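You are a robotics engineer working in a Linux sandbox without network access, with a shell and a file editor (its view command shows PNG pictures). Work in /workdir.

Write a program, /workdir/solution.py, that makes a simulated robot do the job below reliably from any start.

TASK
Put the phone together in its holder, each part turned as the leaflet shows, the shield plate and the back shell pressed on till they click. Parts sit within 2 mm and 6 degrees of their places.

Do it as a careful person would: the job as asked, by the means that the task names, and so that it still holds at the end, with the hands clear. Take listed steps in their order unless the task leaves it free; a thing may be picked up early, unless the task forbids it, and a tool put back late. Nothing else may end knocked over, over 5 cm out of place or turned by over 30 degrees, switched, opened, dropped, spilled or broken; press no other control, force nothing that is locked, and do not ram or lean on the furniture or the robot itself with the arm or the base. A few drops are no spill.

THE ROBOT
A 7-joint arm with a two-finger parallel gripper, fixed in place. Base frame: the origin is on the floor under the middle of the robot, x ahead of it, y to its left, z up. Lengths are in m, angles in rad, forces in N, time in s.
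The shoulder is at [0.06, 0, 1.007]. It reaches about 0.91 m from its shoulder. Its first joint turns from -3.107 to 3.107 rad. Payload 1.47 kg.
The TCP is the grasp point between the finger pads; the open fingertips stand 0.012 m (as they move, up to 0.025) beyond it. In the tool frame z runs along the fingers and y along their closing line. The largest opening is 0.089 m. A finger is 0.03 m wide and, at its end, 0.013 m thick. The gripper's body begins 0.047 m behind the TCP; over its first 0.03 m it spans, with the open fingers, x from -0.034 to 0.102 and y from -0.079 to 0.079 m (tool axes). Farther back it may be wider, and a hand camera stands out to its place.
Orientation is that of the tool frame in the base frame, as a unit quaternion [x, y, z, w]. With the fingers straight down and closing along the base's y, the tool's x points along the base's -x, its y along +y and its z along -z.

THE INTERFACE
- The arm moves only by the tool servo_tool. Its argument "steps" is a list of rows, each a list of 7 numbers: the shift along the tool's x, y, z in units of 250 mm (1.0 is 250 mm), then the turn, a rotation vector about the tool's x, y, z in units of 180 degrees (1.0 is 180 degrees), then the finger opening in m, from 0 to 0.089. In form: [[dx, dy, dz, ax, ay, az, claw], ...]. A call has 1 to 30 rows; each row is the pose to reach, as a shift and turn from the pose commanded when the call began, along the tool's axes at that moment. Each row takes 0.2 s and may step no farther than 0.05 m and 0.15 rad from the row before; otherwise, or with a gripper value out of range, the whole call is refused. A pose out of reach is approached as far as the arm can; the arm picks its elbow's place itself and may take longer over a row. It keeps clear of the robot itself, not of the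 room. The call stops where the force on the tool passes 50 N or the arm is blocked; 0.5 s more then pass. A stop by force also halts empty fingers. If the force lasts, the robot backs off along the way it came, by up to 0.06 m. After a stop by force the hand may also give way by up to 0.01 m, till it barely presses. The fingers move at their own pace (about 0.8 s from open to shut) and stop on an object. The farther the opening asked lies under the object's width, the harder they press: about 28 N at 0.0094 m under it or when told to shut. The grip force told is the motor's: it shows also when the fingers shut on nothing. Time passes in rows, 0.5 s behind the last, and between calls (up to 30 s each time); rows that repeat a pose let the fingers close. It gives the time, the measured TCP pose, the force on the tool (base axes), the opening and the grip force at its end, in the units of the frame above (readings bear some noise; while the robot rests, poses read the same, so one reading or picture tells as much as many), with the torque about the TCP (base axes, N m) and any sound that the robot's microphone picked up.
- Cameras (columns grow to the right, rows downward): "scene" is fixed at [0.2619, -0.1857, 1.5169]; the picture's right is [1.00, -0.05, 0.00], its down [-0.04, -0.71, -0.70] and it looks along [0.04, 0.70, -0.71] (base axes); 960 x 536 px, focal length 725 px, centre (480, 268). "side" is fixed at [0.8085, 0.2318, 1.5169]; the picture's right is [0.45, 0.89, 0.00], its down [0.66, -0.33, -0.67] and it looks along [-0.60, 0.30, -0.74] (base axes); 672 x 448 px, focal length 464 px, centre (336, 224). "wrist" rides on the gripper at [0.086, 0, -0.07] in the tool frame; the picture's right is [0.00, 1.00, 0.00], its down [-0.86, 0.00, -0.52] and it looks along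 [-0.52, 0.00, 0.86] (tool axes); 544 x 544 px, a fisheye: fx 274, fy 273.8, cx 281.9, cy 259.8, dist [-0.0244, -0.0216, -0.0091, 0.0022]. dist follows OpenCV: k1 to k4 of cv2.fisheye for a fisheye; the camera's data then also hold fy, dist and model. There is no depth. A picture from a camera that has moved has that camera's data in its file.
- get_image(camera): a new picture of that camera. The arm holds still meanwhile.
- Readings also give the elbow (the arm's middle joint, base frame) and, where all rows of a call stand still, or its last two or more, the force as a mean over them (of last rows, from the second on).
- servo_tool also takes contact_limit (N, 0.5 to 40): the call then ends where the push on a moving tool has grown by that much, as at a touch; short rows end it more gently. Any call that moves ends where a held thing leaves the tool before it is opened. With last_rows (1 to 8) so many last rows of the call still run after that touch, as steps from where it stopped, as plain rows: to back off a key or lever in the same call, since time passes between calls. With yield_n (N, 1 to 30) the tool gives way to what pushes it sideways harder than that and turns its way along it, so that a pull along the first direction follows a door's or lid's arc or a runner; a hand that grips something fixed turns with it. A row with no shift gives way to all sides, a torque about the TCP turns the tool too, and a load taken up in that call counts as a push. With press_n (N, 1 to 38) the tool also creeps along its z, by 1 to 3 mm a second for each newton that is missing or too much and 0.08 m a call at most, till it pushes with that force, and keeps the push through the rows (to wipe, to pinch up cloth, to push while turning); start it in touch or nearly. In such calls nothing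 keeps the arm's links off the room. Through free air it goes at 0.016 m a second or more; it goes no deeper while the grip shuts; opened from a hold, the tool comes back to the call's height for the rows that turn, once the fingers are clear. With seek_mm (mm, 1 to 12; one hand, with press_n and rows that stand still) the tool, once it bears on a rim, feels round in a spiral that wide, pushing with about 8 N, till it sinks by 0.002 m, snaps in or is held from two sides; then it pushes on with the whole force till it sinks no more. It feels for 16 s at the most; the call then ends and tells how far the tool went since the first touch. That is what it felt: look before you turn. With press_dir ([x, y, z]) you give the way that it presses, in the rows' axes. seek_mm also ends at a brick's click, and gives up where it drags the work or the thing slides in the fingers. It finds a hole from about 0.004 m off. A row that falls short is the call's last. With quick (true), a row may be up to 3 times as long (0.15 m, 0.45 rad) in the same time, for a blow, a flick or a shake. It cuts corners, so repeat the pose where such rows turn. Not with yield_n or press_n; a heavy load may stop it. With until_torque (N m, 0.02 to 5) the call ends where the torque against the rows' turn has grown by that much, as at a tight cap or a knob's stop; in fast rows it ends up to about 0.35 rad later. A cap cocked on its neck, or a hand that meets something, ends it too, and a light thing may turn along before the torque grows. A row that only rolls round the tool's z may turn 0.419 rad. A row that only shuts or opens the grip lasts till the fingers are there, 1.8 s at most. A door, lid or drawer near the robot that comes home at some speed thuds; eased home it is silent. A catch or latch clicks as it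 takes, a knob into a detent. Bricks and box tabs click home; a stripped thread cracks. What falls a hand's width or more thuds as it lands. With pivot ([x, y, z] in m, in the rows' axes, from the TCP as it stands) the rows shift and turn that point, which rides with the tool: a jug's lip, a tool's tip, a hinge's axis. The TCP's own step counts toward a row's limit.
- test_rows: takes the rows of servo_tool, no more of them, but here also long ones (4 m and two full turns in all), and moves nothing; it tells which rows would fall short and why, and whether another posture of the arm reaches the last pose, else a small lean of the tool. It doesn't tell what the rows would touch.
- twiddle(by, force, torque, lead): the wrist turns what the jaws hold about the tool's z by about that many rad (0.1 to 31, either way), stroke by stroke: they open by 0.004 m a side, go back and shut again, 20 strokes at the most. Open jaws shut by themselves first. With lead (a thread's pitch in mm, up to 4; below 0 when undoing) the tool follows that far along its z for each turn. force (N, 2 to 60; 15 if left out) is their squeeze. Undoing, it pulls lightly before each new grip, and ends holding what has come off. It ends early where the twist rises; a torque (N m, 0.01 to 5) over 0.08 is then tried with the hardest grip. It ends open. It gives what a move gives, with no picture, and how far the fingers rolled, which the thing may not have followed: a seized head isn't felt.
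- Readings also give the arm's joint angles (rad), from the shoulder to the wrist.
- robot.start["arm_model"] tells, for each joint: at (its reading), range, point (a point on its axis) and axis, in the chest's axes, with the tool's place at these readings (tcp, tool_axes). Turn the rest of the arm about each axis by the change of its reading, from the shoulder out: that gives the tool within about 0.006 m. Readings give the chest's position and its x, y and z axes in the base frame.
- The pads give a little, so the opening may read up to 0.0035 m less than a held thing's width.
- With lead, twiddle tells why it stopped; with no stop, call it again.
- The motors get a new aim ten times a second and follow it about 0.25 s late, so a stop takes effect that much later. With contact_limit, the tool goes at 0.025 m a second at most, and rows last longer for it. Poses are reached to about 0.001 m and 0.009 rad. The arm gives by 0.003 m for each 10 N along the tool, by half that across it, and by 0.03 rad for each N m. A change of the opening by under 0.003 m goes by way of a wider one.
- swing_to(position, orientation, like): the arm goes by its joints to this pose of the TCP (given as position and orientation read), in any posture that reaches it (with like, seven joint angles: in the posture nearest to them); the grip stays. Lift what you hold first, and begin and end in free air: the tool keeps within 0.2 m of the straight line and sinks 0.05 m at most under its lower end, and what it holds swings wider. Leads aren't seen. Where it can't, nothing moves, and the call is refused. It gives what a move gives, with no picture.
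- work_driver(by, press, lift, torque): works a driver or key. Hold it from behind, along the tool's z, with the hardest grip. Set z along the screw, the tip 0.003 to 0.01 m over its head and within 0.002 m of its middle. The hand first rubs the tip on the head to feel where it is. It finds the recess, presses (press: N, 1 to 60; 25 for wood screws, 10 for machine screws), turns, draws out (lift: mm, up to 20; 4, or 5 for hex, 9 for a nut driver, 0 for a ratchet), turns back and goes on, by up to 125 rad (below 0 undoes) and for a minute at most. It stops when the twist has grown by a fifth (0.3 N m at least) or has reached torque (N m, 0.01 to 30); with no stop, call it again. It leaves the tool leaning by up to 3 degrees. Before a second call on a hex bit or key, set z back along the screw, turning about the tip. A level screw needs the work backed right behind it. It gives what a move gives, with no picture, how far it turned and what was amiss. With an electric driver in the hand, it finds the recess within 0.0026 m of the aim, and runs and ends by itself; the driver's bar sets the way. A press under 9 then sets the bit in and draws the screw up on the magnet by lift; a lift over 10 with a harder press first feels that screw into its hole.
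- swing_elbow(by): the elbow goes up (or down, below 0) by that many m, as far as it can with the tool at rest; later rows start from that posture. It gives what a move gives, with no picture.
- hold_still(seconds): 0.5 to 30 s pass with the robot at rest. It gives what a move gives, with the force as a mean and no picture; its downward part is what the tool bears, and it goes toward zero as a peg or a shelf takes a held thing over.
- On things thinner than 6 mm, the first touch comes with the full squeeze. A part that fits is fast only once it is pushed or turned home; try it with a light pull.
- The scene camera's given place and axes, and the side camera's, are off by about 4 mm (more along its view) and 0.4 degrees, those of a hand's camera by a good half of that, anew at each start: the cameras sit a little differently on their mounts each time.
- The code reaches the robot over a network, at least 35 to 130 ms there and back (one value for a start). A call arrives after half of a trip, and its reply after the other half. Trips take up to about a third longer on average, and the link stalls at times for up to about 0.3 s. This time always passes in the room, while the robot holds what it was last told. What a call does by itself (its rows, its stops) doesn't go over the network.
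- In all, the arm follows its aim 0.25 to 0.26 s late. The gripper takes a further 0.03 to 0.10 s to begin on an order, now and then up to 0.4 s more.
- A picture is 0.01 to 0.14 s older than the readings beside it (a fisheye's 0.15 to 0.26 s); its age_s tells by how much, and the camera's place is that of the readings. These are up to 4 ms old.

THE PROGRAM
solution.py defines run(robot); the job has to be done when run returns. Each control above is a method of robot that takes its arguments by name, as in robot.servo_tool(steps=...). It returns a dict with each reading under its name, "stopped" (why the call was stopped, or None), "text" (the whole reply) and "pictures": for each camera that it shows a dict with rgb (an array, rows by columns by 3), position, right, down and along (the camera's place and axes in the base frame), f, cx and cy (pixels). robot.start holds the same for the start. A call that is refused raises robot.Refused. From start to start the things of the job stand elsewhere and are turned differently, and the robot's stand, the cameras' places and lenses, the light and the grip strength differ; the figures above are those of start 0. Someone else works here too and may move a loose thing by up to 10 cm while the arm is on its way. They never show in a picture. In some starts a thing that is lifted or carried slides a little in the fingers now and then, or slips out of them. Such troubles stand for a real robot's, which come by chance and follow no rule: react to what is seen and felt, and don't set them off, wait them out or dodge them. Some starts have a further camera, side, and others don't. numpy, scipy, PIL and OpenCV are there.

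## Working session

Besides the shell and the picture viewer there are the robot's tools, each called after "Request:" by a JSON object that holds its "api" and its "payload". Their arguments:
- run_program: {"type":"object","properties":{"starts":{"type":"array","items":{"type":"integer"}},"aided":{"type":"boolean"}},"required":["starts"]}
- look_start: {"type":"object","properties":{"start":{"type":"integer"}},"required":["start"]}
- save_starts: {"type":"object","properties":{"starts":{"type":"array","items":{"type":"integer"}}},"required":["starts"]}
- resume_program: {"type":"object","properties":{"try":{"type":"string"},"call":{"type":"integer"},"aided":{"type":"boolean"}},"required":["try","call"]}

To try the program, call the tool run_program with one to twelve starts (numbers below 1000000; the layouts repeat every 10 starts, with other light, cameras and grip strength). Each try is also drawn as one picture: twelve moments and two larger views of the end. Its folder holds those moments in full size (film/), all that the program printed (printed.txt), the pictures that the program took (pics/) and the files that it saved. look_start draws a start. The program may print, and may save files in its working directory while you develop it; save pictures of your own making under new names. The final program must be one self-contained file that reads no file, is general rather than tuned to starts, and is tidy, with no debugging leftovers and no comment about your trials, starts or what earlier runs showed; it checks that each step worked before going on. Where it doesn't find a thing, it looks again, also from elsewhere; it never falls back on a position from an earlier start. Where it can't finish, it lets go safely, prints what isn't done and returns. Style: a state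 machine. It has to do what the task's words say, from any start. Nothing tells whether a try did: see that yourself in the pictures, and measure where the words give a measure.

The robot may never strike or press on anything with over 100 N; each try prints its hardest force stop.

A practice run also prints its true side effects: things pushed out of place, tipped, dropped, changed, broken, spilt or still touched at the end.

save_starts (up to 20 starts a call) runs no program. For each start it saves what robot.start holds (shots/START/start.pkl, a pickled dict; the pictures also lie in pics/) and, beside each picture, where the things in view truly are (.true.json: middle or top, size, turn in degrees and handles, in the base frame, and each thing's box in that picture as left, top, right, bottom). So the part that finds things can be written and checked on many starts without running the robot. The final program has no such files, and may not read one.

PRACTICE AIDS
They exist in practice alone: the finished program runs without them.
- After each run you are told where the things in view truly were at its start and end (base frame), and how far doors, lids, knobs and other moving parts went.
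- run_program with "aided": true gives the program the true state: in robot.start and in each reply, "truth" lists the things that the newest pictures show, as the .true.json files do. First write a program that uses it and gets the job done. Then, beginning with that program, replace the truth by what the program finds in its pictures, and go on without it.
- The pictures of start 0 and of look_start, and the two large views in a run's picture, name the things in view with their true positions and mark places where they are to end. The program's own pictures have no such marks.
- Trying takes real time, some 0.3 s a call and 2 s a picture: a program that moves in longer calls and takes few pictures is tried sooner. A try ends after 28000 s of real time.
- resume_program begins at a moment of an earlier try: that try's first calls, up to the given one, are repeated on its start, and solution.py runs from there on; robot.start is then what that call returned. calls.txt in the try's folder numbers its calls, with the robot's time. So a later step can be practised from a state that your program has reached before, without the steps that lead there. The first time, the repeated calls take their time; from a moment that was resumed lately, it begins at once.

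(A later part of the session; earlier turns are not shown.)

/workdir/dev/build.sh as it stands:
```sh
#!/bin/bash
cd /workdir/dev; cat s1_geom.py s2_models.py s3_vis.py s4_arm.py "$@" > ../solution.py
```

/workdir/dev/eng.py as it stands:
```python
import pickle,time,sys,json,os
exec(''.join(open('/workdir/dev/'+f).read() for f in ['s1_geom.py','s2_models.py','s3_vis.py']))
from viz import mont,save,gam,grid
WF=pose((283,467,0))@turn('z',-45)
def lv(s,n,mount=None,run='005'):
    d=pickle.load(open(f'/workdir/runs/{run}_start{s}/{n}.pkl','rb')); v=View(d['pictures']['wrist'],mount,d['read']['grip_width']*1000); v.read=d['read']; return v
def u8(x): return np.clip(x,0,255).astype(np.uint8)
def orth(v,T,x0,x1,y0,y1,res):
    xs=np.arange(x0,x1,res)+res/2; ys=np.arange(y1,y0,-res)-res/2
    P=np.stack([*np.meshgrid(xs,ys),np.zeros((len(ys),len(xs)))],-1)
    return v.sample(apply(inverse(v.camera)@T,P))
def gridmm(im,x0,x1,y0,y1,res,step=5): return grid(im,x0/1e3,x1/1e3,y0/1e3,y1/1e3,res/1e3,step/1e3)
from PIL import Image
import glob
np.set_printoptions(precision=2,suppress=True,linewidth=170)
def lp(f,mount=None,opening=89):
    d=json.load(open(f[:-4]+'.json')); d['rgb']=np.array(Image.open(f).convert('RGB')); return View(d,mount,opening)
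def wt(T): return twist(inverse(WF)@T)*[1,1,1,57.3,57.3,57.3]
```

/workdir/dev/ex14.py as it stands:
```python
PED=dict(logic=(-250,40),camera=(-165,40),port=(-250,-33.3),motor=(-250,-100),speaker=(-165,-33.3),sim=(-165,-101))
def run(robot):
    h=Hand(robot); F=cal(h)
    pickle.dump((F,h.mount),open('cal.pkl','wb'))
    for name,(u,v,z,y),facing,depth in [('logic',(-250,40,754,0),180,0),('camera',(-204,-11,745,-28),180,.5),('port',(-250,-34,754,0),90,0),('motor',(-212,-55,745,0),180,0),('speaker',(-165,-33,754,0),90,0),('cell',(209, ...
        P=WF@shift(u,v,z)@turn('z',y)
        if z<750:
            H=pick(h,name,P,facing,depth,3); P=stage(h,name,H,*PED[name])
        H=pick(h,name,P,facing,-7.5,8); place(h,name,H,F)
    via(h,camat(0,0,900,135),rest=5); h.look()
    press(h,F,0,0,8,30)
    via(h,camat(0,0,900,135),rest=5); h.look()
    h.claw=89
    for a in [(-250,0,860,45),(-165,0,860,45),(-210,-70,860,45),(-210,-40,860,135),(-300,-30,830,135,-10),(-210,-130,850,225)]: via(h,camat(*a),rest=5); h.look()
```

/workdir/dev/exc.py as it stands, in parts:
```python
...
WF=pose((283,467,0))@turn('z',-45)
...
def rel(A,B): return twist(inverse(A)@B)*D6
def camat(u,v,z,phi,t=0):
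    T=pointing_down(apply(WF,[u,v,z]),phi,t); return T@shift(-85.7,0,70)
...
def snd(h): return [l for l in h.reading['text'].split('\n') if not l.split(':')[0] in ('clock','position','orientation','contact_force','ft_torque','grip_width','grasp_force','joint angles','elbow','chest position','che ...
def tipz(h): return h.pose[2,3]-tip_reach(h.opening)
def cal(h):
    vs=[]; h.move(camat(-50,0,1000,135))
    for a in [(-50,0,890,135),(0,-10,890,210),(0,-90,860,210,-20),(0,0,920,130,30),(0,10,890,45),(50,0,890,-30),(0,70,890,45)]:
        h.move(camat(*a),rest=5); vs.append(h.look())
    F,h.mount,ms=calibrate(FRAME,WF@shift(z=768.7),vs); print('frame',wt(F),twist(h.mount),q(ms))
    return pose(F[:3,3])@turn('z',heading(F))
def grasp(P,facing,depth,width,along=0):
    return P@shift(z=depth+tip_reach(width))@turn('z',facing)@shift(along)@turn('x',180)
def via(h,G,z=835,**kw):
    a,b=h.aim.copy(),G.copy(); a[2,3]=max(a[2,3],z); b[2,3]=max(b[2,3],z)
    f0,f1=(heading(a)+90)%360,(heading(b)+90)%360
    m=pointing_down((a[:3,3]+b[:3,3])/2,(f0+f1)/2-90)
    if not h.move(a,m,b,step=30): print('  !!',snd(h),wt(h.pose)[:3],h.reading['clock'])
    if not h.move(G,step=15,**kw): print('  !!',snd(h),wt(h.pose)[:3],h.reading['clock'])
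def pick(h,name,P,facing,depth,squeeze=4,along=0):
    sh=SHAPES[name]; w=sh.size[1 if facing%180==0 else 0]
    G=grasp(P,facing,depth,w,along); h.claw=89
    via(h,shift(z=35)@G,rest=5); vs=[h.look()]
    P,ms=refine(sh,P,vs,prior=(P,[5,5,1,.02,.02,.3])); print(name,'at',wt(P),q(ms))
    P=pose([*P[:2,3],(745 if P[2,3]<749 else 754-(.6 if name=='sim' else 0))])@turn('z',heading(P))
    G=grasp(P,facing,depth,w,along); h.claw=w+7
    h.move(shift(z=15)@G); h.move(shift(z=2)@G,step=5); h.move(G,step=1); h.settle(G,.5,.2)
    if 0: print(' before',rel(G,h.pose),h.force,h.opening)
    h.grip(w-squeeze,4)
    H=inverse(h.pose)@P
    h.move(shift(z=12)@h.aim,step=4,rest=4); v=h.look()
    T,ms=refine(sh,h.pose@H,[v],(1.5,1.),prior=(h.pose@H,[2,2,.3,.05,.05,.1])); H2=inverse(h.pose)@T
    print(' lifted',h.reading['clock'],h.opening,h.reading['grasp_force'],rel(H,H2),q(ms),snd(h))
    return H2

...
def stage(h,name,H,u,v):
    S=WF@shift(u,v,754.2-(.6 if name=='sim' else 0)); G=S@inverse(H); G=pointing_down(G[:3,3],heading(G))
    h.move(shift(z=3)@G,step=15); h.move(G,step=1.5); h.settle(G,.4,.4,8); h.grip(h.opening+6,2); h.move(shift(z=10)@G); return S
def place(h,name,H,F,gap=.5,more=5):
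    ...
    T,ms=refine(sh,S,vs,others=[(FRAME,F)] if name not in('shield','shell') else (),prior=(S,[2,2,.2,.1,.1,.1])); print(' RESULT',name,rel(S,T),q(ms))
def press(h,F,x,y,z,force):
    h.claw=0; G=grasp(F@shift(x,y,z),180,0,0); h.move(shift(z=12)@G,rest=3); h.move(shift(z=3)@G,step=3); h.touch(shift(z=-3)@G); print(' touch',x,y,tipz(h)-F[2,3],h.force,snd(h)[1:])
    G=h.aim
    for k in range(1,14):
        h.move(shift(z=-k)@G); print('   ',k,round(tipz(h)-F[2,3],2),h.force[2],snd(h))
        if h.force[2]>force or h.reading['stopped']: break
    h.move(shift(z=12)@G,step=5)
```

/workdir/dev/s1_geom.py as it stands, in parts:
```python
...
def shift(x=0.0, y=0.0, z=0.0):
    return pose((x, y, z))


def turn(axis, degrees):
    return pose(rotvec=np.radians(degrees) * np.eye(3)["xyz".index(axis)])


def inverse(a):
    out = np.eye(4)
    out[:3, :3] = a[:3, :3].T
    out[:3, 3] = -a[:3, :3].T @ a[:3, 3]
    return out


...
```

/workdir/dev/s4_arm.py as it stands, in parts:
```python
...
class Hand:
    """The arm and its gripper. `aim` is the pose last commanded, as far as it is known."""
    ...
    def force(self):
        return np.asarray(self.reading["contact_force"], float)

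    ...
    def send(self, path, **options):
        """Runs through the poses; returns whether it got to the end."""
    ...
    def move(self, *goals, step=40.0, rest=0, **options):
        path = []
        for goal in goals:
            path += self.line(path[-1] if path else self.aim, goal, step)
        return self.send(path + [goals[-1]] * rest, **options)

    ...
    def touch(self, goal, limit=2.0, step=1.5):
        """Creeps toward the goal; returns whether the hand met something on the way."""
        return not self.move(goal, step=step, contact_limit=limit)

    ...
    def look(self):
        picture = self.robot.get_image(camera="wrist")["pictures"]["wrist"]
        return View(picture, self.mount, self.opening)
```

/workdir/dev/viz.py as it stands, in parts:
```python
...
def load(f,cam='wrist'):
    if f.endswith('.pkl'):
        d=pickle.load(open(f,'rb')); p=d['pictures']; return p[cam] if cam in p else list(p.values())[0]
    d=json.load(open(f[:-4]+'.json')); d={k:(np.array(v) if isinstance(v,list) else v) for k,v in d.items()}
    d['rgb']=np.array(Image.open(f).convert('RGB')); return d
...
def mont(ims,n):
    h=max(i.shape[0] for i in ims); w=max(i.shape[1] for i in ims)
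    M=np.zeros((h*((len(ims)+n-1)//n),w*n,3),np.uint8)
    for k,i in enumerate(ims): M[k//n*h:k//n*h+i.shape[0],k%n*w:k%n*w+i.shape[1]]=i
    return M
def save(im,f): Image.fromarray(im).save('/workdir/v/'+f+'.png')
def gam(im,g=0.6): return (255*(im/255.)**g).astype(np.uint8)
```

Request:
{"api": "run_program", "payload": {"starts": [22,42]}}

```text
start 22: the program ran to its end; ended at 400 s after 352 calls; force stops 0; side effects: none; picture: runs/018_start22/film.png
truly, at the start (base frame, m): logic board middle [0.134, 0.672, 0.755], turned -45.0 degrees; camera block middle [0.131, 0.603, 0.748], turned -73.0 degrees; port board middle [0.082, 0.62, 0.755], turned -45.0 degrees; coin motor middle [0.094, 0.578, 0.747], turned -44.0 degrees; small loudspeaker middle [0.143, 0.56, 0.755], turned -45.0 degrees; pouch cell middle [0.346, 0.234, 0.756], turned -48.0 degrees; sim carrier middle [0.057, 0.545, 0.746], turned -47.0 degrees; shield plate middle [0.403, 0.307, 0.755], turned -53.0 degrees; back shell middle [0.473, 0.359, 0.756], turned -45.0 degrees; empty phone frame middle [0.283, 0.467, 0.772], turned -45.0 degrees
truly, at the end (base frame, m): logic board middle [0.246, 0.494, 0.774], turned -45.0 degrees; camera block middle [0.266, 0.513, 0.774], turned -45.0 degrees; port board middle [0.314, 0.425, 0.772], turned -44.0 degrees; small loudspeaker middle [0.314, 0.425, 0.774], turned -45.0 degrees; pouch cell middle [0.287, 0.462, 0.773], turned -45.0 degrees; sim carrier middle [0.057, 0.545, 0.746], turned -47.0 degrees; shield plate middle [0.283, 0.467, 0.776], turned -45.0 degrees; back shell middle [0.473, 0.359, 0.756], turned -45.0 degrees; empty phone frame middle [0.283, 0.467, 0.772], turned -45.0 degrees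; leaflet middle [0.396, 0.708, 0.873], turned -47.0 degrees; black box file middle [0.226, 0.99, 0.92], turned -45.0 degrees
2 [-0.62 -0.64 -0.13 -0.81  2.61 -3.7 ] [0.23] ['mean force: [0.08, 0.11, 0.07]']
motor at [-249.99 -100.5   752.83   -0.82    0.81   -9.15] [0.24]
 lifted 203.1 10.4 22.4 [-1.02  0.21 -0.12 -0.18  3.35 -2.71] [0.27] ['mean force: [0.18, 0.18, -0.03]']
 hover: hand [ 0.31  0.01 -0.   -0.29  0.22 -0.23] [0.49] frame [ 0.49  0.29 -0.17  0.04  0.21 -0.07] [0.74]
 release at [-0.22  0.13 13.09 -0.35  3.35  0.13] True 8 [-0.2  0.2  0.5]
 released [ 0.18  0.08 -0.07 -0.26 -0.02 -0.14] ['mean force: [0.1, 0.02, 0.41]']
 RESULT motor [-0.61 -0.96  0.01 -0.77  1.42  4.87] [0.22]
speaker at [-164.88  -33.08  753.43    0.39    0.13    0.21] [0.13]
 lifted 235.9 20.1 20.3 [ 0.09  0.31 -0.04  0.93 -0.84 -0.04] [0.27] ['mean force: [0.06, 0.2, 0.03]']
 hover: hand [ 0.2   0.07 -0.01 -0.14 -0.    0.06] [0.31] frame [ 0.53 -0.34 -0.38  0.06 -0.18 -0.08] [0.7]
 release at [-0.15  0.01 12.75  0.54 -0.84  0.17] True 17 [-0.2 -0.3  0.2]
 released [ 0.14  0.02 -0.18 -0.12 -0.3   0.35] ['mean force: [-0.32, -0.13, 0.07]']
 RESULT speaker [ 0.01 -0.18  0.01  0.45 -0.49  0.23] [0.32]
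cell at [ 209.5  -120.04  753.66   -0.25    0.54   -3.02] [0.46]
 lifted 278.6 52.0 19.5 [ 0.16  0.21 -0.22 -0.51  0.42 -0.27] [0.51] ['mean force: [0.07, -0.19, -0.47]']
 hover: hand [-0.22  0.01 -0.18  0.37 -0.1  -0.01] [0.54] frame [ 0.33  0.11 -0.35  0.03  0.17 -0.02] [0.83]
 release at [-0.2  -0.22 14.03 -0.07  0.19  0.17] True 2 [-0.3  0.3  0.2]
 released [-0.07 -0.54  0.02  0.19  0.17  0.34] ['mean force: [0.12, -0.36, 0.09]']
 RESULT cell [ 0.3  -0.53 -0.01 -0.58 -0.2  -0.03] [0.57]
shield at [198.22 -28.61 753.42  -0.36   0.31  -8.22] [0.21]
 lifted 316.2 51.8 16.8 [ 0.03  0.54 -0.62  0.79  0.36  0.31] [0.3] ['mean force: [0.12, -0.1, -0.22]']
 hover: hand [ 0.01 -0.07  0.32 -0.12 -0.02 -0.11] [0.38] frame [ 0.51 -0.12  0.15  0.    0.07 -0.07] [0.63]
 release at [0.33 0.28 9.03 0.3  0.49 0.17] True 18 [0.6 1.3 0.8]
 released [-0.54  0.26 -0.35  0.06 -0.15 -0.17] ['mean force: [0.31, 0.11, 0.09]']
 RESULT shield [-0.64  0.27  1.92 -0.17  0.32  0.35] [0.33]
 touch 0 0 8.775603183649196 [-0.4 -0.5 -0.6] ["stopped in row 3: the force on the tool changed by as much as was asked; the commanded pose now lies on the row's line, as far along as the tool got"]
    1 8.08 0.6 []
    2 8.08 0.7 []
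    3 7.98 5.0 []
    4 7.88 6.4 []
    5 7.88 6.1 []
    6 7.88 7.6 []
    7 7.78 10.6 []
    8 7.78 10.9 []
    9 7.68 12.9 []
    10 7.58 17.0 []
    11 7.58 18.8 []
    12 7.58 20.6 []
    13 7.48 22.8 []

start 42: the program ran to its end; ended at 400 s after 343 calls; force stops 0; side effects: none; picture: runs/018_start42/film.png
truly, at the start (base frame, m): logic board middle [0.134, 0.672, 0.755], turned -45.0 degrees; camera block middle [0.131, 0.603, 0.748], turned -73.0 degrees; port board middle [0.082, 0.62, 0.755], turned -45.0 degrees; coin motor middle [0.094, 0.578, 0.747], turned -44.0 degrees; small loudspeaker middle [0.143, 0.56, 0.755], turned -45.0 degrees; pouch cell middle [0.346, 0.234, 0.756], turned -48.0 degrees; sim carrier middle [0.057, 0.545, 0.746], turned -47.0 degrees; shield plate middle [0.403, 0.307, 0.755], turned -53.0 degrees; back shell middle [0.473, 0.359, 0.756], turned -45.0 degrees; empty phone frame middle [0.283, 0.467, 0.772], turned -45.0 degrees; leaflet middle [0.396, 0.708, 0.873], turned -47.0 degrees
truly, at the end (base frame, m): logic board middle [0.245, 0.494, 0.774], turned -46.0 degrees; camera block middle [0.265, 0.513, 0.774], turned -45.0 degrees; port board middle [0.314, 0.425, 0.772], turned -45.0 degrees; small loudspeaker middle [0.314, 0.425, 0.774], turned -45.0 degrees; pouch cell middle [0.287, 0.462, 0.773], turned -45.0 degrees; sim carrier middle [0.057, 0.545, 0.746], turned -47.0 degrees; shield plate middle [0.282, 0.467, 0.776], turned -45.0 degrees; back shell middle [0.473, 0.359, 0.756], turned -45.0 degrees; empty phone frame middle [0.282, 0.467, 0.772], turned -45.0 degrees; leaflet middle [0.396, 0.708, 0.873], turned -47.0 degrees; black box file middle [0.226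, 0.99, 0.92], turned -45.0 degrees
7 -0.25 -0.05  0.52  2.84 -2.29] [0.23] ['mean force: [-0.09, 0.02, -0.07]']
motor at [-251.24  -99.36  753.23   -0.34    0.83   -0.82] [0.23]
 lifted 215.1 10.7 21.6 [-0.68 -0.32 -0.07  0.17  4.03 -3.25] [0.22] ['mean force: [0.19, 0.03, 0.0]']
 hover: hand [ 0.02 -0.23  0.01 -0.16 -0.29 -0.96] [0.44] frame [-0.04 -0.03 -0.12 -0.01  0.03 -0.11] [0.72]
 release at [-0.15  0.05 13.48  0.16  3.87 -0.09] True 11 [0.2 0.2 0.1]
 released [ 0.03 -0.03 -0.07 -0.07  0.15  0.11] ['mean force: [0.34, -0.08, -0.3]']
 RESULT motor [-0.67  0.11  0.16 -0.26 15.53  2.52] [0.53]
speaker at [-164.84  -33.28  753.52    0.44    0.07    0.33] [0.11]
 lifted 251.5 19.8 27.2 [-0.57 -1.05  0.06  0.81  6.03  0.26] [0.37] ['mean force: [0.18, 0.07, 0.07]']
 hover: hand [ 0.08 -0.05 -0.   -0.1   0.13 -0.12] [0.5] frame [ 0.16 -0.19 -0.38  0.04 -0.15  0.15] [0.7]
 release at [-0.21  0.07 12.87  0.6   6.47  0.08] True 2 [ 0.3 -0.3 -0.3]
 released [ 0.14 -0.48 -0.48  0.06  0.15 -0.1 ] ['mean force: [0.23, 0.18, -0.18]']
 RESULT speaker [ 0.3  -0.43  0.05 -1.12  0.39 -0.61] [0.31]
cell at [ 209.01 -120.04  754.21   -0.03    0.88   -3.16] [0.4]
 lifted 290.5 51.7 27.0 [ 0.28 -0.03  0.17 -0.61  0.53 -0.04] [0.48] ['mean force: [0.08, -0.18, -0.36]']
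 hover: hand [ 0.13 -0.05 -0.08  0.12 -0.24 -0.04] [0.51] frame [ 0.01  0.12 -0.23 -0.02 -0.02 -0.16] [0.83]
 release at [-0.19  0.14 14.47 -0.47  0.31  0.03] True 3 [0.5 0.6 0.1]
 released [ 0.27  0.08  0.06 -0.11  0.04 -0.03] ['mean force: [0.04, 0.29, -0.04]']
 RESULT cell [ 0.29 -0.18  0.12  0.05  0.4   0.12] [0.58]
shield at [197.28 -28.72 754.95   0.38   0.23  -8.25] [0.31]
 lifted 317.9 51.9 27.5 [ 0.65  0.73  0.37  0.95  0.02 -0.24] [0.31] ['mean force: [-0.26, -0.25, 0.23]']
 hover: hand [-0.23 -0.51 -0.14 -0.11  0.35 -0.11] [0.4] frame [ 0.21 -0.02 -0.13  0.   -0.03 -0.13] [0.64]
 release at [-0.28  0.19  9.74  0.82  0.42  0.24] True 16 [-0.2 -0.2  0.3]
 released [ 0.3   0.22  0.03  0.11 -0.04 -0.24] ['mean force: [0.23, -0.07, 0.06]']
 RESULT shield [-0.31  0.32  1.78 -1.12 -0.01  0.05] [0.36]
 touch 0 0 7.8768614392350855 [-0.3 -0.5  0.9] ["stopped in row 4: the force on the tool changed by as much as was asked; the commanded pose now lies on the row's line, as far along as the tool got"]
    1 7.88 2.8 []
    2 7.78 3.4 []
    3 7.78 5.4 []
    4 7.78 8.7 []
    5 7.78 8.6 []
    6 7.68 13.5 []
    7 7.58 13.4 []
    8 7.18 16.3 []
    9 7.18 16.0 []
    10 7.08 17.9 []
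    11 7.08 18.8 []
    12 6.98 22.1 []
    13 6.98 24.2 []
```

```bash
cd /workdir; grep -n get_image runs/018_start22/calls.txt | tail -9;  grep -n get_image runs/018_start42/calls.txt | tail -9; cd dev; export OMP_NUM_THREADS=1; cat > t10.py <<'EOF'
from eng import *
ims=[]
for s in (22,42):
    F,M=pickle.load(open(f'../runs/018_start{s}/cal.pkl','rb'))
    fs=sorted(glob.glob(f'../runs/018_start{s}/pics/*wrist.png'))
    for f in (fs[-11],fs[-8],fs[-7]):
        v=lp(f,M); im,_=orth(v,F@shift(z=7.8),-80,80,-42,42,0.24); ims.append(gam(u8(im),.7))
save(mont([ims[i] for i in (0,3,1,4,2,5)],2),'a')
EOF
python t10.py
```

```text
311:311 346.7 s get_image
314:314 350.5 s get_image
334:334 370.0 s get_image
337:337 375.8 s get_image
340:340 380.0 s get_image
343:343 384.1 s get_image
346:346 389.8 s get_image
349:349 394.2 s get_image
352:352 400.0 s get_image
302:302 345.4 s get_image
305:305 349.6 s get_image
325:325 369.9 s get_image
328:328 375.6 s get_image
331:331 379.7 s get_image
334:334 383.8 s get_image
337:337 389.6 s get_image
340:340 394.1 s get_image
343:343 400.3 s get_image
```

View /workdir/v/a.png

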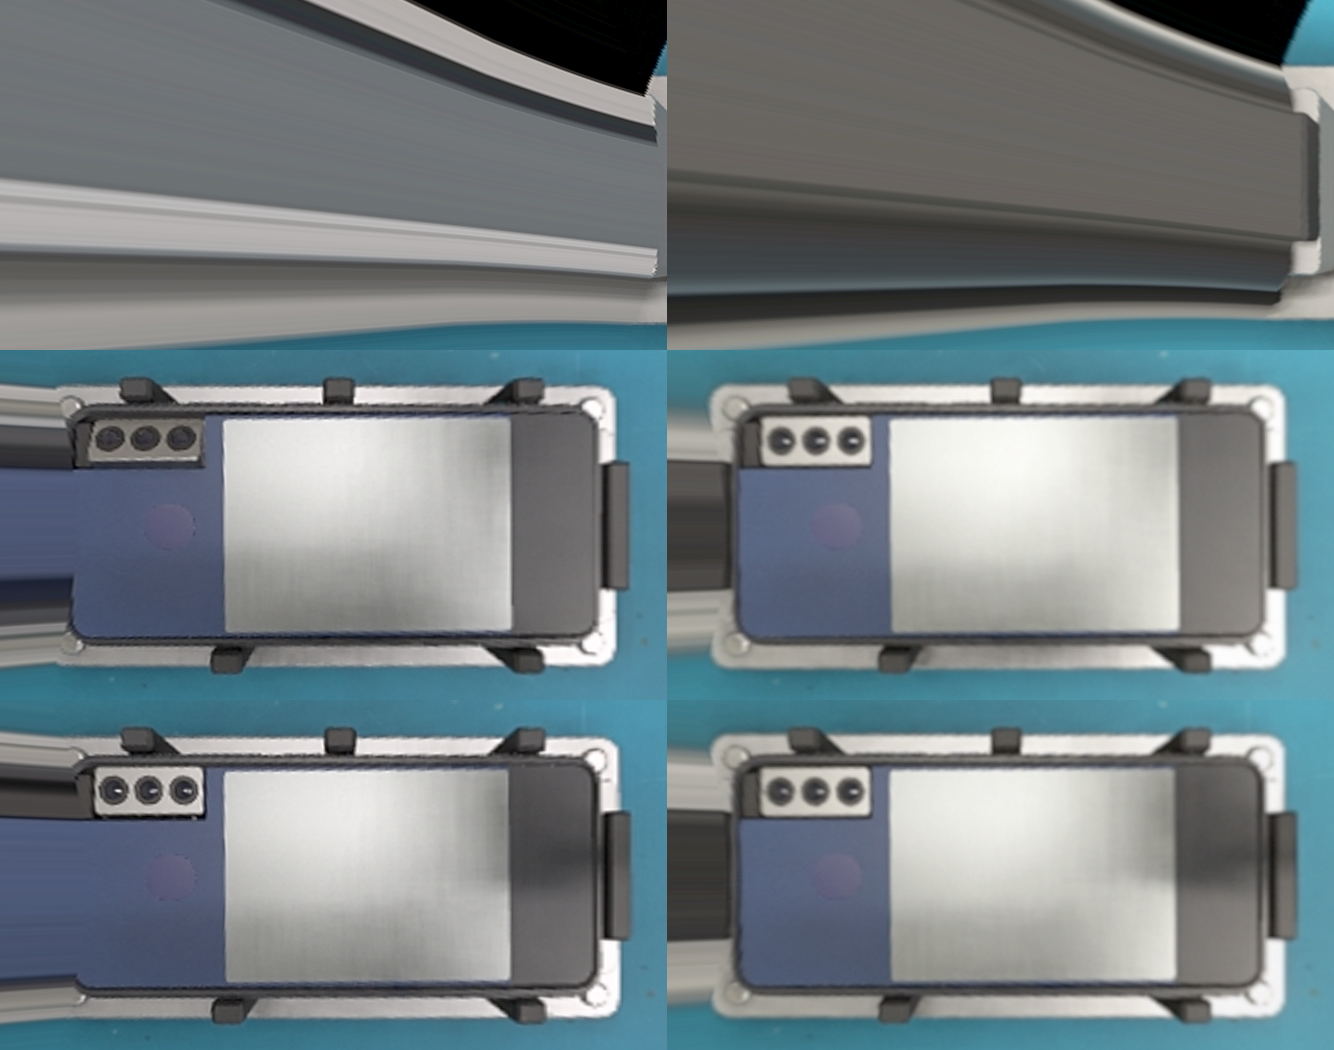

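```bash
cd /workdir/dev; cat > ex15.py <<'EOF'
def run(robot):
    h=Hand(robot); F,h.mount=pickle.load(open('/workdir/runs/018_start42/cal.pkl','rb'))
    for x,y in ((0,0),(-45,-5),(45,0)):
        h.claw=0; G=grasp(F@shift(x,y,8),180,0,0); h.move(shift(z=12)@G,rest=3); h.move(shift(z=3)@G,step=3); h.touch(shift(z=-3)@G); print(' touch',x,y,tipz(h)-F[2,3],h.force,snd(h)[1:])
        for n in (5,10,15,20,25,30,36):
            h.send([h.aim]*4,press_n=n); h.aim=h.pose; print('   ',n,round(tipz(h)-F[2,3],2),h.force,h.opening,snd(h),[k for k in h.reading if k not in ('stopped','text','clock','position','orientation','contact_force','ft_torque','grip_width','grasp_force','joint angles','elbow','chest position','chest axes','pictures')] if n==5 else '')
        h.move(shift(z=30)@G,step=5); print(rel(shift(z=30)@G,h.pose)); h.aim=h.pose
EOF
./build.sh exc.py ex15.py
```

```text
(no output)
```

Request:
{"api": "resume_program", "payload": {"try": "018_start42", "call": 305}}

```text
start 42: the program ran to its end; ended at 395 s after 33 calls; force stops 0; side effects: none; picture: runs/019_start42/film.png
truly, at the start (base frame, m): logic board middle [0.134, 0.672, 0.755], turned -45.0 degrees; camera block middle [0.131, 0.603, 0.748], turned -73.0 degrees; port board middle [0.082, 0.62, 0.755], turned -45.0 degrees; coin motor middle [0.094, 0.578, 0.747], turned -44.0 degrees; small loudspeaker middle [0.143, 0.56, 0.755], turned -45.0 degrees; pouch cell middle [0.346, 0.234, 0.756], turned -48.0 degrees; sim carrier middle [0.057, 0.545, 0.746], turned -47.0 degrees; shield plate middle [0.403, 0.307, 0.755], turned -53.0 degrees; back shell middle [0.473, 0.359, 0.756], turned -45.0 degrees; empty phone frame middle [0.283, 0.467, 0.772], turned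 -45.0 degrees; leaflet middle [0.396, 0.708, 0.873], turned -47.0 degrees
truly, at the end (base frame, m): logic board middle [0.246, 0.494, 0.774], turned -45.0 degrees; camera block middle [0.265, 0.513, 0.774], turned -45.0 degrees; port board middle [0.314, 0.425, 0.772], turned -45.0 degrees; small loudspeaker middle [0.314, 0.425, 0.774], turned -46.0 degrees; pouch cell middle [0.287, 0.462, 0.773], turned -45.0 degrees; sim carrier middle [0.057, 0.545, 0.746], turned -47.0 degrees; shield plate middle [0.282, 0.467, 0.776], turned -45.0 degrees; back shell middle [0.473, 0.359, 0.756], turned -45.0 degrees; empty phone frame middle [0.282, 0.467, 0.772], turned -45.0 degrees; leaflet middle [0.396, 0.708, 0.873], turned -47.0 degrees
 touch 0 0 8.476861439234995 [-0.5  0.2 -0.1] ["stopped in row 3: the force on the tool changed by as much as was asked; the commanded pose now lies on the row's line, as far along as the tool got"]
    5 7.58 [-1.2 -3.   5.6] 0.1 ['mean force: [-1.08, -2.07, 4.27]'] ['mean force', "joints allow a turn about the tool's z of"]
    10 7.48 [-2.1 -4.2 10.3] 0.1 ['mean force: [-2.08, -4.2, 9.53]'] 
    15 7.38 [-3.5 -7.7 15.8] 0.1 ['mean force: [-2.99, -6.86, 14.45]'] 
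    20 7.28 [-4.7 -9.  18.6] 0.1 ['mean force: [-4.39, -9.42, 19.68]'] 
    25 7.18 [ -5.4 -12.6  24.9] 0.1 ['mean force: [-5.36, -11.68, 24.38]'] 
    30 7.08 [ -6.2 -14.5  32.2] 0.1 ['mean force: [-6.53, -14.24, 30.0]'] 
    36 6.98 [ -8.5 -17.6  37. ] 0.1 ['mean force: [-7.9, -17.07, 35.44]'] 
[ 0.02 -0.67 18.62  0.11 -0.04  0.05]
 touch -45 -5 7.776861439235063 [-0.2 -0.5  1.8] []
    5 7.68 [-1.2 -2.6  5.8] 0.1 ['mean force: [-0.67, -2.05, 4.53]'] ['mean force', "joints allow a turn about the tool's z of"]
    10 7.58 [-2.4 -3.8  9.3] 0.1 ['mean force: [-1.68, -4.28, 9.33]'] 
    15 7.48 [-3.3 -7.6 15.4] 0.1 ['mean force: [-2.81, -7.27, 15.02]'] 
    20 7.08 [-4.2 -9.5 20.3] 0.1 ['mean force: [-3.47, -9.71, 19.21]'] 
    25 6.98 [ -4.5 -11.4  26.3] 0.1 ['mean force: [-4.21, -10.79, 23.92]'] 
    30 6.88 [ -5.8 -13.7  30.9] 0.1 ['mean force: [-5.27, -13.3, 29.33]'] 
    36 6.78 [ -6.4 -16.5  37.1] 0.1 ['mean force: [-6.32, -16.39, 36.02]'] 
[-1.13 -0.38 19.12  0.11 -0.04  0.05]
 touch 45 0 7.67686143923504 [ 0.1 -0.4 -0.5] []
    5 7.48 [-1.1 -2.8  5.3] 0.1 ['mean force: [-0.73, -1.69, 4.39]'] ['mean force', "joints allow a turn about the tool's z of"]
    10 7.28 [-0.7 -5.  11.8] 0.1 ['mean force: [-1.25, -4.07, 9.63]'] 
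    15 7.18 [-3.1 -7.1 15.4] 0.1 ['mean force: [-2.49, -6.4, 14.89]'] 
    20 7.08 [-4.  -8.1 20.3] 0.1 ['mean force: [-3.75, -8.22, 19.1]'] 
    25 6.98 [ -5.2 -12.   25.8] 0.1 ['mean force: [-5.24, -11.23, 24.74]'] 
    30 6.88 [ -6.4 -13.3  29.8] 0.1 ['mean force: [-6.04, -12.94, 29.33]'] 
    36 6.78 [ -8.1 -16.2  35.7] 0.1 ['mean force: [-7.49, -15.78, 34.93]'] 
[-0.59 -0.69 18.92  0.11 -0.04  0.05]
```

```bash
cd /workdir/dev; python - <<'EOF'
s=open('exc.py').read()
s=s[:s.index('def press(')]+'''
def press(h,F,x,y,z,force):
    h.claw=0; G=grasp(F@shift(x,y,z),180,0,0); h.move(shift(z=12)@G,rest=3); h.move(shift(z=3)@G,step=3)
    for k in np.arange(2.5,-14,-1):
        h.move(shift(z=k)@G); print('   ',k,round(tipz(h)-F[2,3],2),h.force[2],snd(h), {k:v for k,v in h.reading.items() if 'sound' in k or 'hear' in k})
        if h.force[2]>force or h.reading['stopped']: break
    h.move(shift(z=12)@G,step=5)
'''
open('exc.py','w').write(s)
EOF
cat > ex15.py <<'EOF'
def run(robot):
    h=Hand(robot); F,h.mount=pickle.load(open('/workdir/runs/018_start42/cal.pkl','rb'))
    press(h,F,0,0,8,12)
    H=pick(h,'shell',WF@shift(211,58,754),180,-7.5,8); place(h,'shell',H,F)
    via(h,camat(0,-30,900,135),rest=5); h.look()
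    press(h,F,0,0,10,22)
    H=pick(h,'sim',WF@shift(-215,-105,745)@turn('z',-2),90,0,3,along=-22); print(rel(np.eye(4),inverse(H)))
    P=stage(h,'sim',H,-165,-101)
    H=pick(h,'sim',P,90,-7,5,along=-22); print(rel(np.eye(4),inverse(H)))
    pickle.dump(H,open('H.pkl','wb'))
EOF
sed -i "s/w=sh.size\[1 if facing%180==0 else 0\]/w=sh.size[1 if facing%180==0 else 0]/" exc.py; ./build.sh exc.py ex15.py
```

```text
(no output)
```

Request:
{"api": "resume_program", "payload": {"try": "018_start42", "call": 305}}

```text
start 42: the program ran to its end; ended at 484 s after 134 calls; force stops 0; side effects: ph sim is still touched; picture: runs/020_start42/film.png
truly, at the start (base frame, m): logic board middle [0.134, 0.672, 0.755], turned -45.0 degrees; camera block middle [0.131, 0.603, 0.748], turned -73.0 degrees; port board middle [0.082, 0.62, 0.755], turned -45.0 degrees; coin motor middle [0.094, 0.578, 0.747], turned -44.0 degrees; small loudspeaker middle [0.143, 0.56, 0.755], turned -45.0 degrees; pouch cell middle [0.346, 0.234, 0.756], turned -48.0 degrees; sim carrier middle [0.057, 0.545, 0.746], turned -47.0 degrees; shield plate middle [0.403, 0.307, 0.755], turned -53.0 degrees; back shell middle [0.473, 0.359, 0.756], turned -45.0 degrees; empty phone frame middle [0.283, 0.467, 0.772], turned -45.0 degrees; leaflet middle [0.396, 0.708, 0.873], turned -47.0 degrees
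truly, at the end (base frame, m): sim carrier middle [0.095, 0.511, 0.768], turned -46.0 degrees; shield plate middle [0.283, 0.467, 0.776], turned -45.0 degrees; back shell middle [0.283, 0.467, 0.776], turned -45.0 degrees; empty phone frame middle [0.283, 0.467, 0.772], turned -45.0 degrees; leaflet middle [0.396, 0.708, 0.873], turned -47.0 degrees
    2.5 9.58 0.4 [] {}
    1.5 8.88 1.3 [] {}
    0.5 7.88 2.0 ['heard: snap'] {'heard': 'snap'}
    -0.5 7.58 3.0 [] {}
    -1.5 7.58 5.6 [] {}
    -2.5 7.48 7.0 [] {}
    -3.5 7.48 8.5 [] {}
    -4.5 7.38 10.0 [] {}
    -5.5 7.38 11.8 [] {}
    -6.5 7.38 13.8 [] {}
shell at [211.55  57.27 753.51  -1.93  -0.2    0.02] [1.04]
 lifted 381.5 60.0 27.1 [ 0.17  0.51 -0.46 -0.98  0.14  0.21] [0.72] ['mean force: [0.04, -0.14, -0.19]']
 hover: hand [-0.82 -0.37  0.14  1.66 -0.25 -0.62] [0.87] frame [ 0.04  0.09  0.01 -0.    0.    0.02] [0.4]
 release at [-0.2  -0.04  9.02  0.47 -0.2  -0.01] True 12 [-0.2 -1.3  5.5]
 released [ 0.1  -0.24 -0.18  0.04  0.11  0.01] ['mean force: [-0.02, 0.05, 0.34]']
 RESULT shell [ 0.16  0.01  0.74  1.81 -0.08 -0.97] [1.]
    2.5 11.08 0.2 [] {}
    1.5 10.98 0.8 [] {}
    0.5 10.38 0.9 [] {}
    -0.5 10.18 2.0 [] {}
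    -1.5 9.08 5.0 ['heard: snap'] {'heard': 'snap'}
    -2.5 8.98 5.8 [] {}
    -3.5 8.88 8.1 [] {}
    -4.5 8.88 10.7 [] {}
    -5.5 8.78 13.8 [] {}
    -6.5 8.68 14.9 [] {}
    -7.5 8.68 15.4 [] {}
    -8.5 8.68 16.5 [] {}
    -9.5 8.68 17.4 [] {}
    -10.5 8.58 19.8 [] {}
    -11.5 8.58 22.3 [] {}
sim at [-215.15 -104.22  745.17   -0.82    0.18   -1.99] [0.19]
 lifted 445.9 17.4 13.5 [-0.89 -0.04  0.09 -2.15 -0.78 -2.41] [0.34] ['mean force: [0.23, 0.09, 0.06]']
[   0.88  -23.16   24.45 -123.21 -128.64   -1.26]
sim at [-164.8  -101.5   753.83    0.1     0.11   -0.46] [0.25]
 lifted 484.0 17.5 17.2 [-0.11 -0.74  0.21 -0.49 -0.53  0.2 ] [0.35] ['mean force: [-0.28, 0.02, 0.2]']
[   0.28  -21.5    17.1  -126.74 -126.82    0.04]
```

```bash
cd /workdir && ls dev && wc -l dev/s*.py dev/exc.py dev/ex14.py dev/ex15.py
```

```text
P_camera.pkl
P_cell.pkl
P_logic.pkl
P_motor.pkl
P_port.pkl
P_shell.pkl
P_shield.pkl
P_sim.pkl
P_speaker.pkl
base.py
build.sh
cal.pkl
cal8.pkl
eng.py
ex1.py
ex10.py
ex11.py
ex12.py
ex13.py
ex14.py
ex15.py
ex2.py
ex3.py
ex4.py
ex5.py
ex6.py
ex7.py
ex8.py
ex9.py
exc.py
fitm.py
frameP.pkl
m0.py
o1.txt
o2.txt
s1_geom.py
s2_models.py
s3_vis.py
s4_arm.py
sheet.py
t1.py
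t10.py
t2.py
t3.py
t4.py
t4b.py
t5.py
t6.py
t7.py
t8.py
t9.py
tru.py
viz.py
  171 dev/s1_geom.py
   75 dev/s2_models.py
  205 dev/s3_vis.py
   83 dev/s4_arm.py
   10 dev/sheet.py
   71 dev/exc.py
   14 dev/ex14.py
   10 dev/ex15.py
  639 total
```

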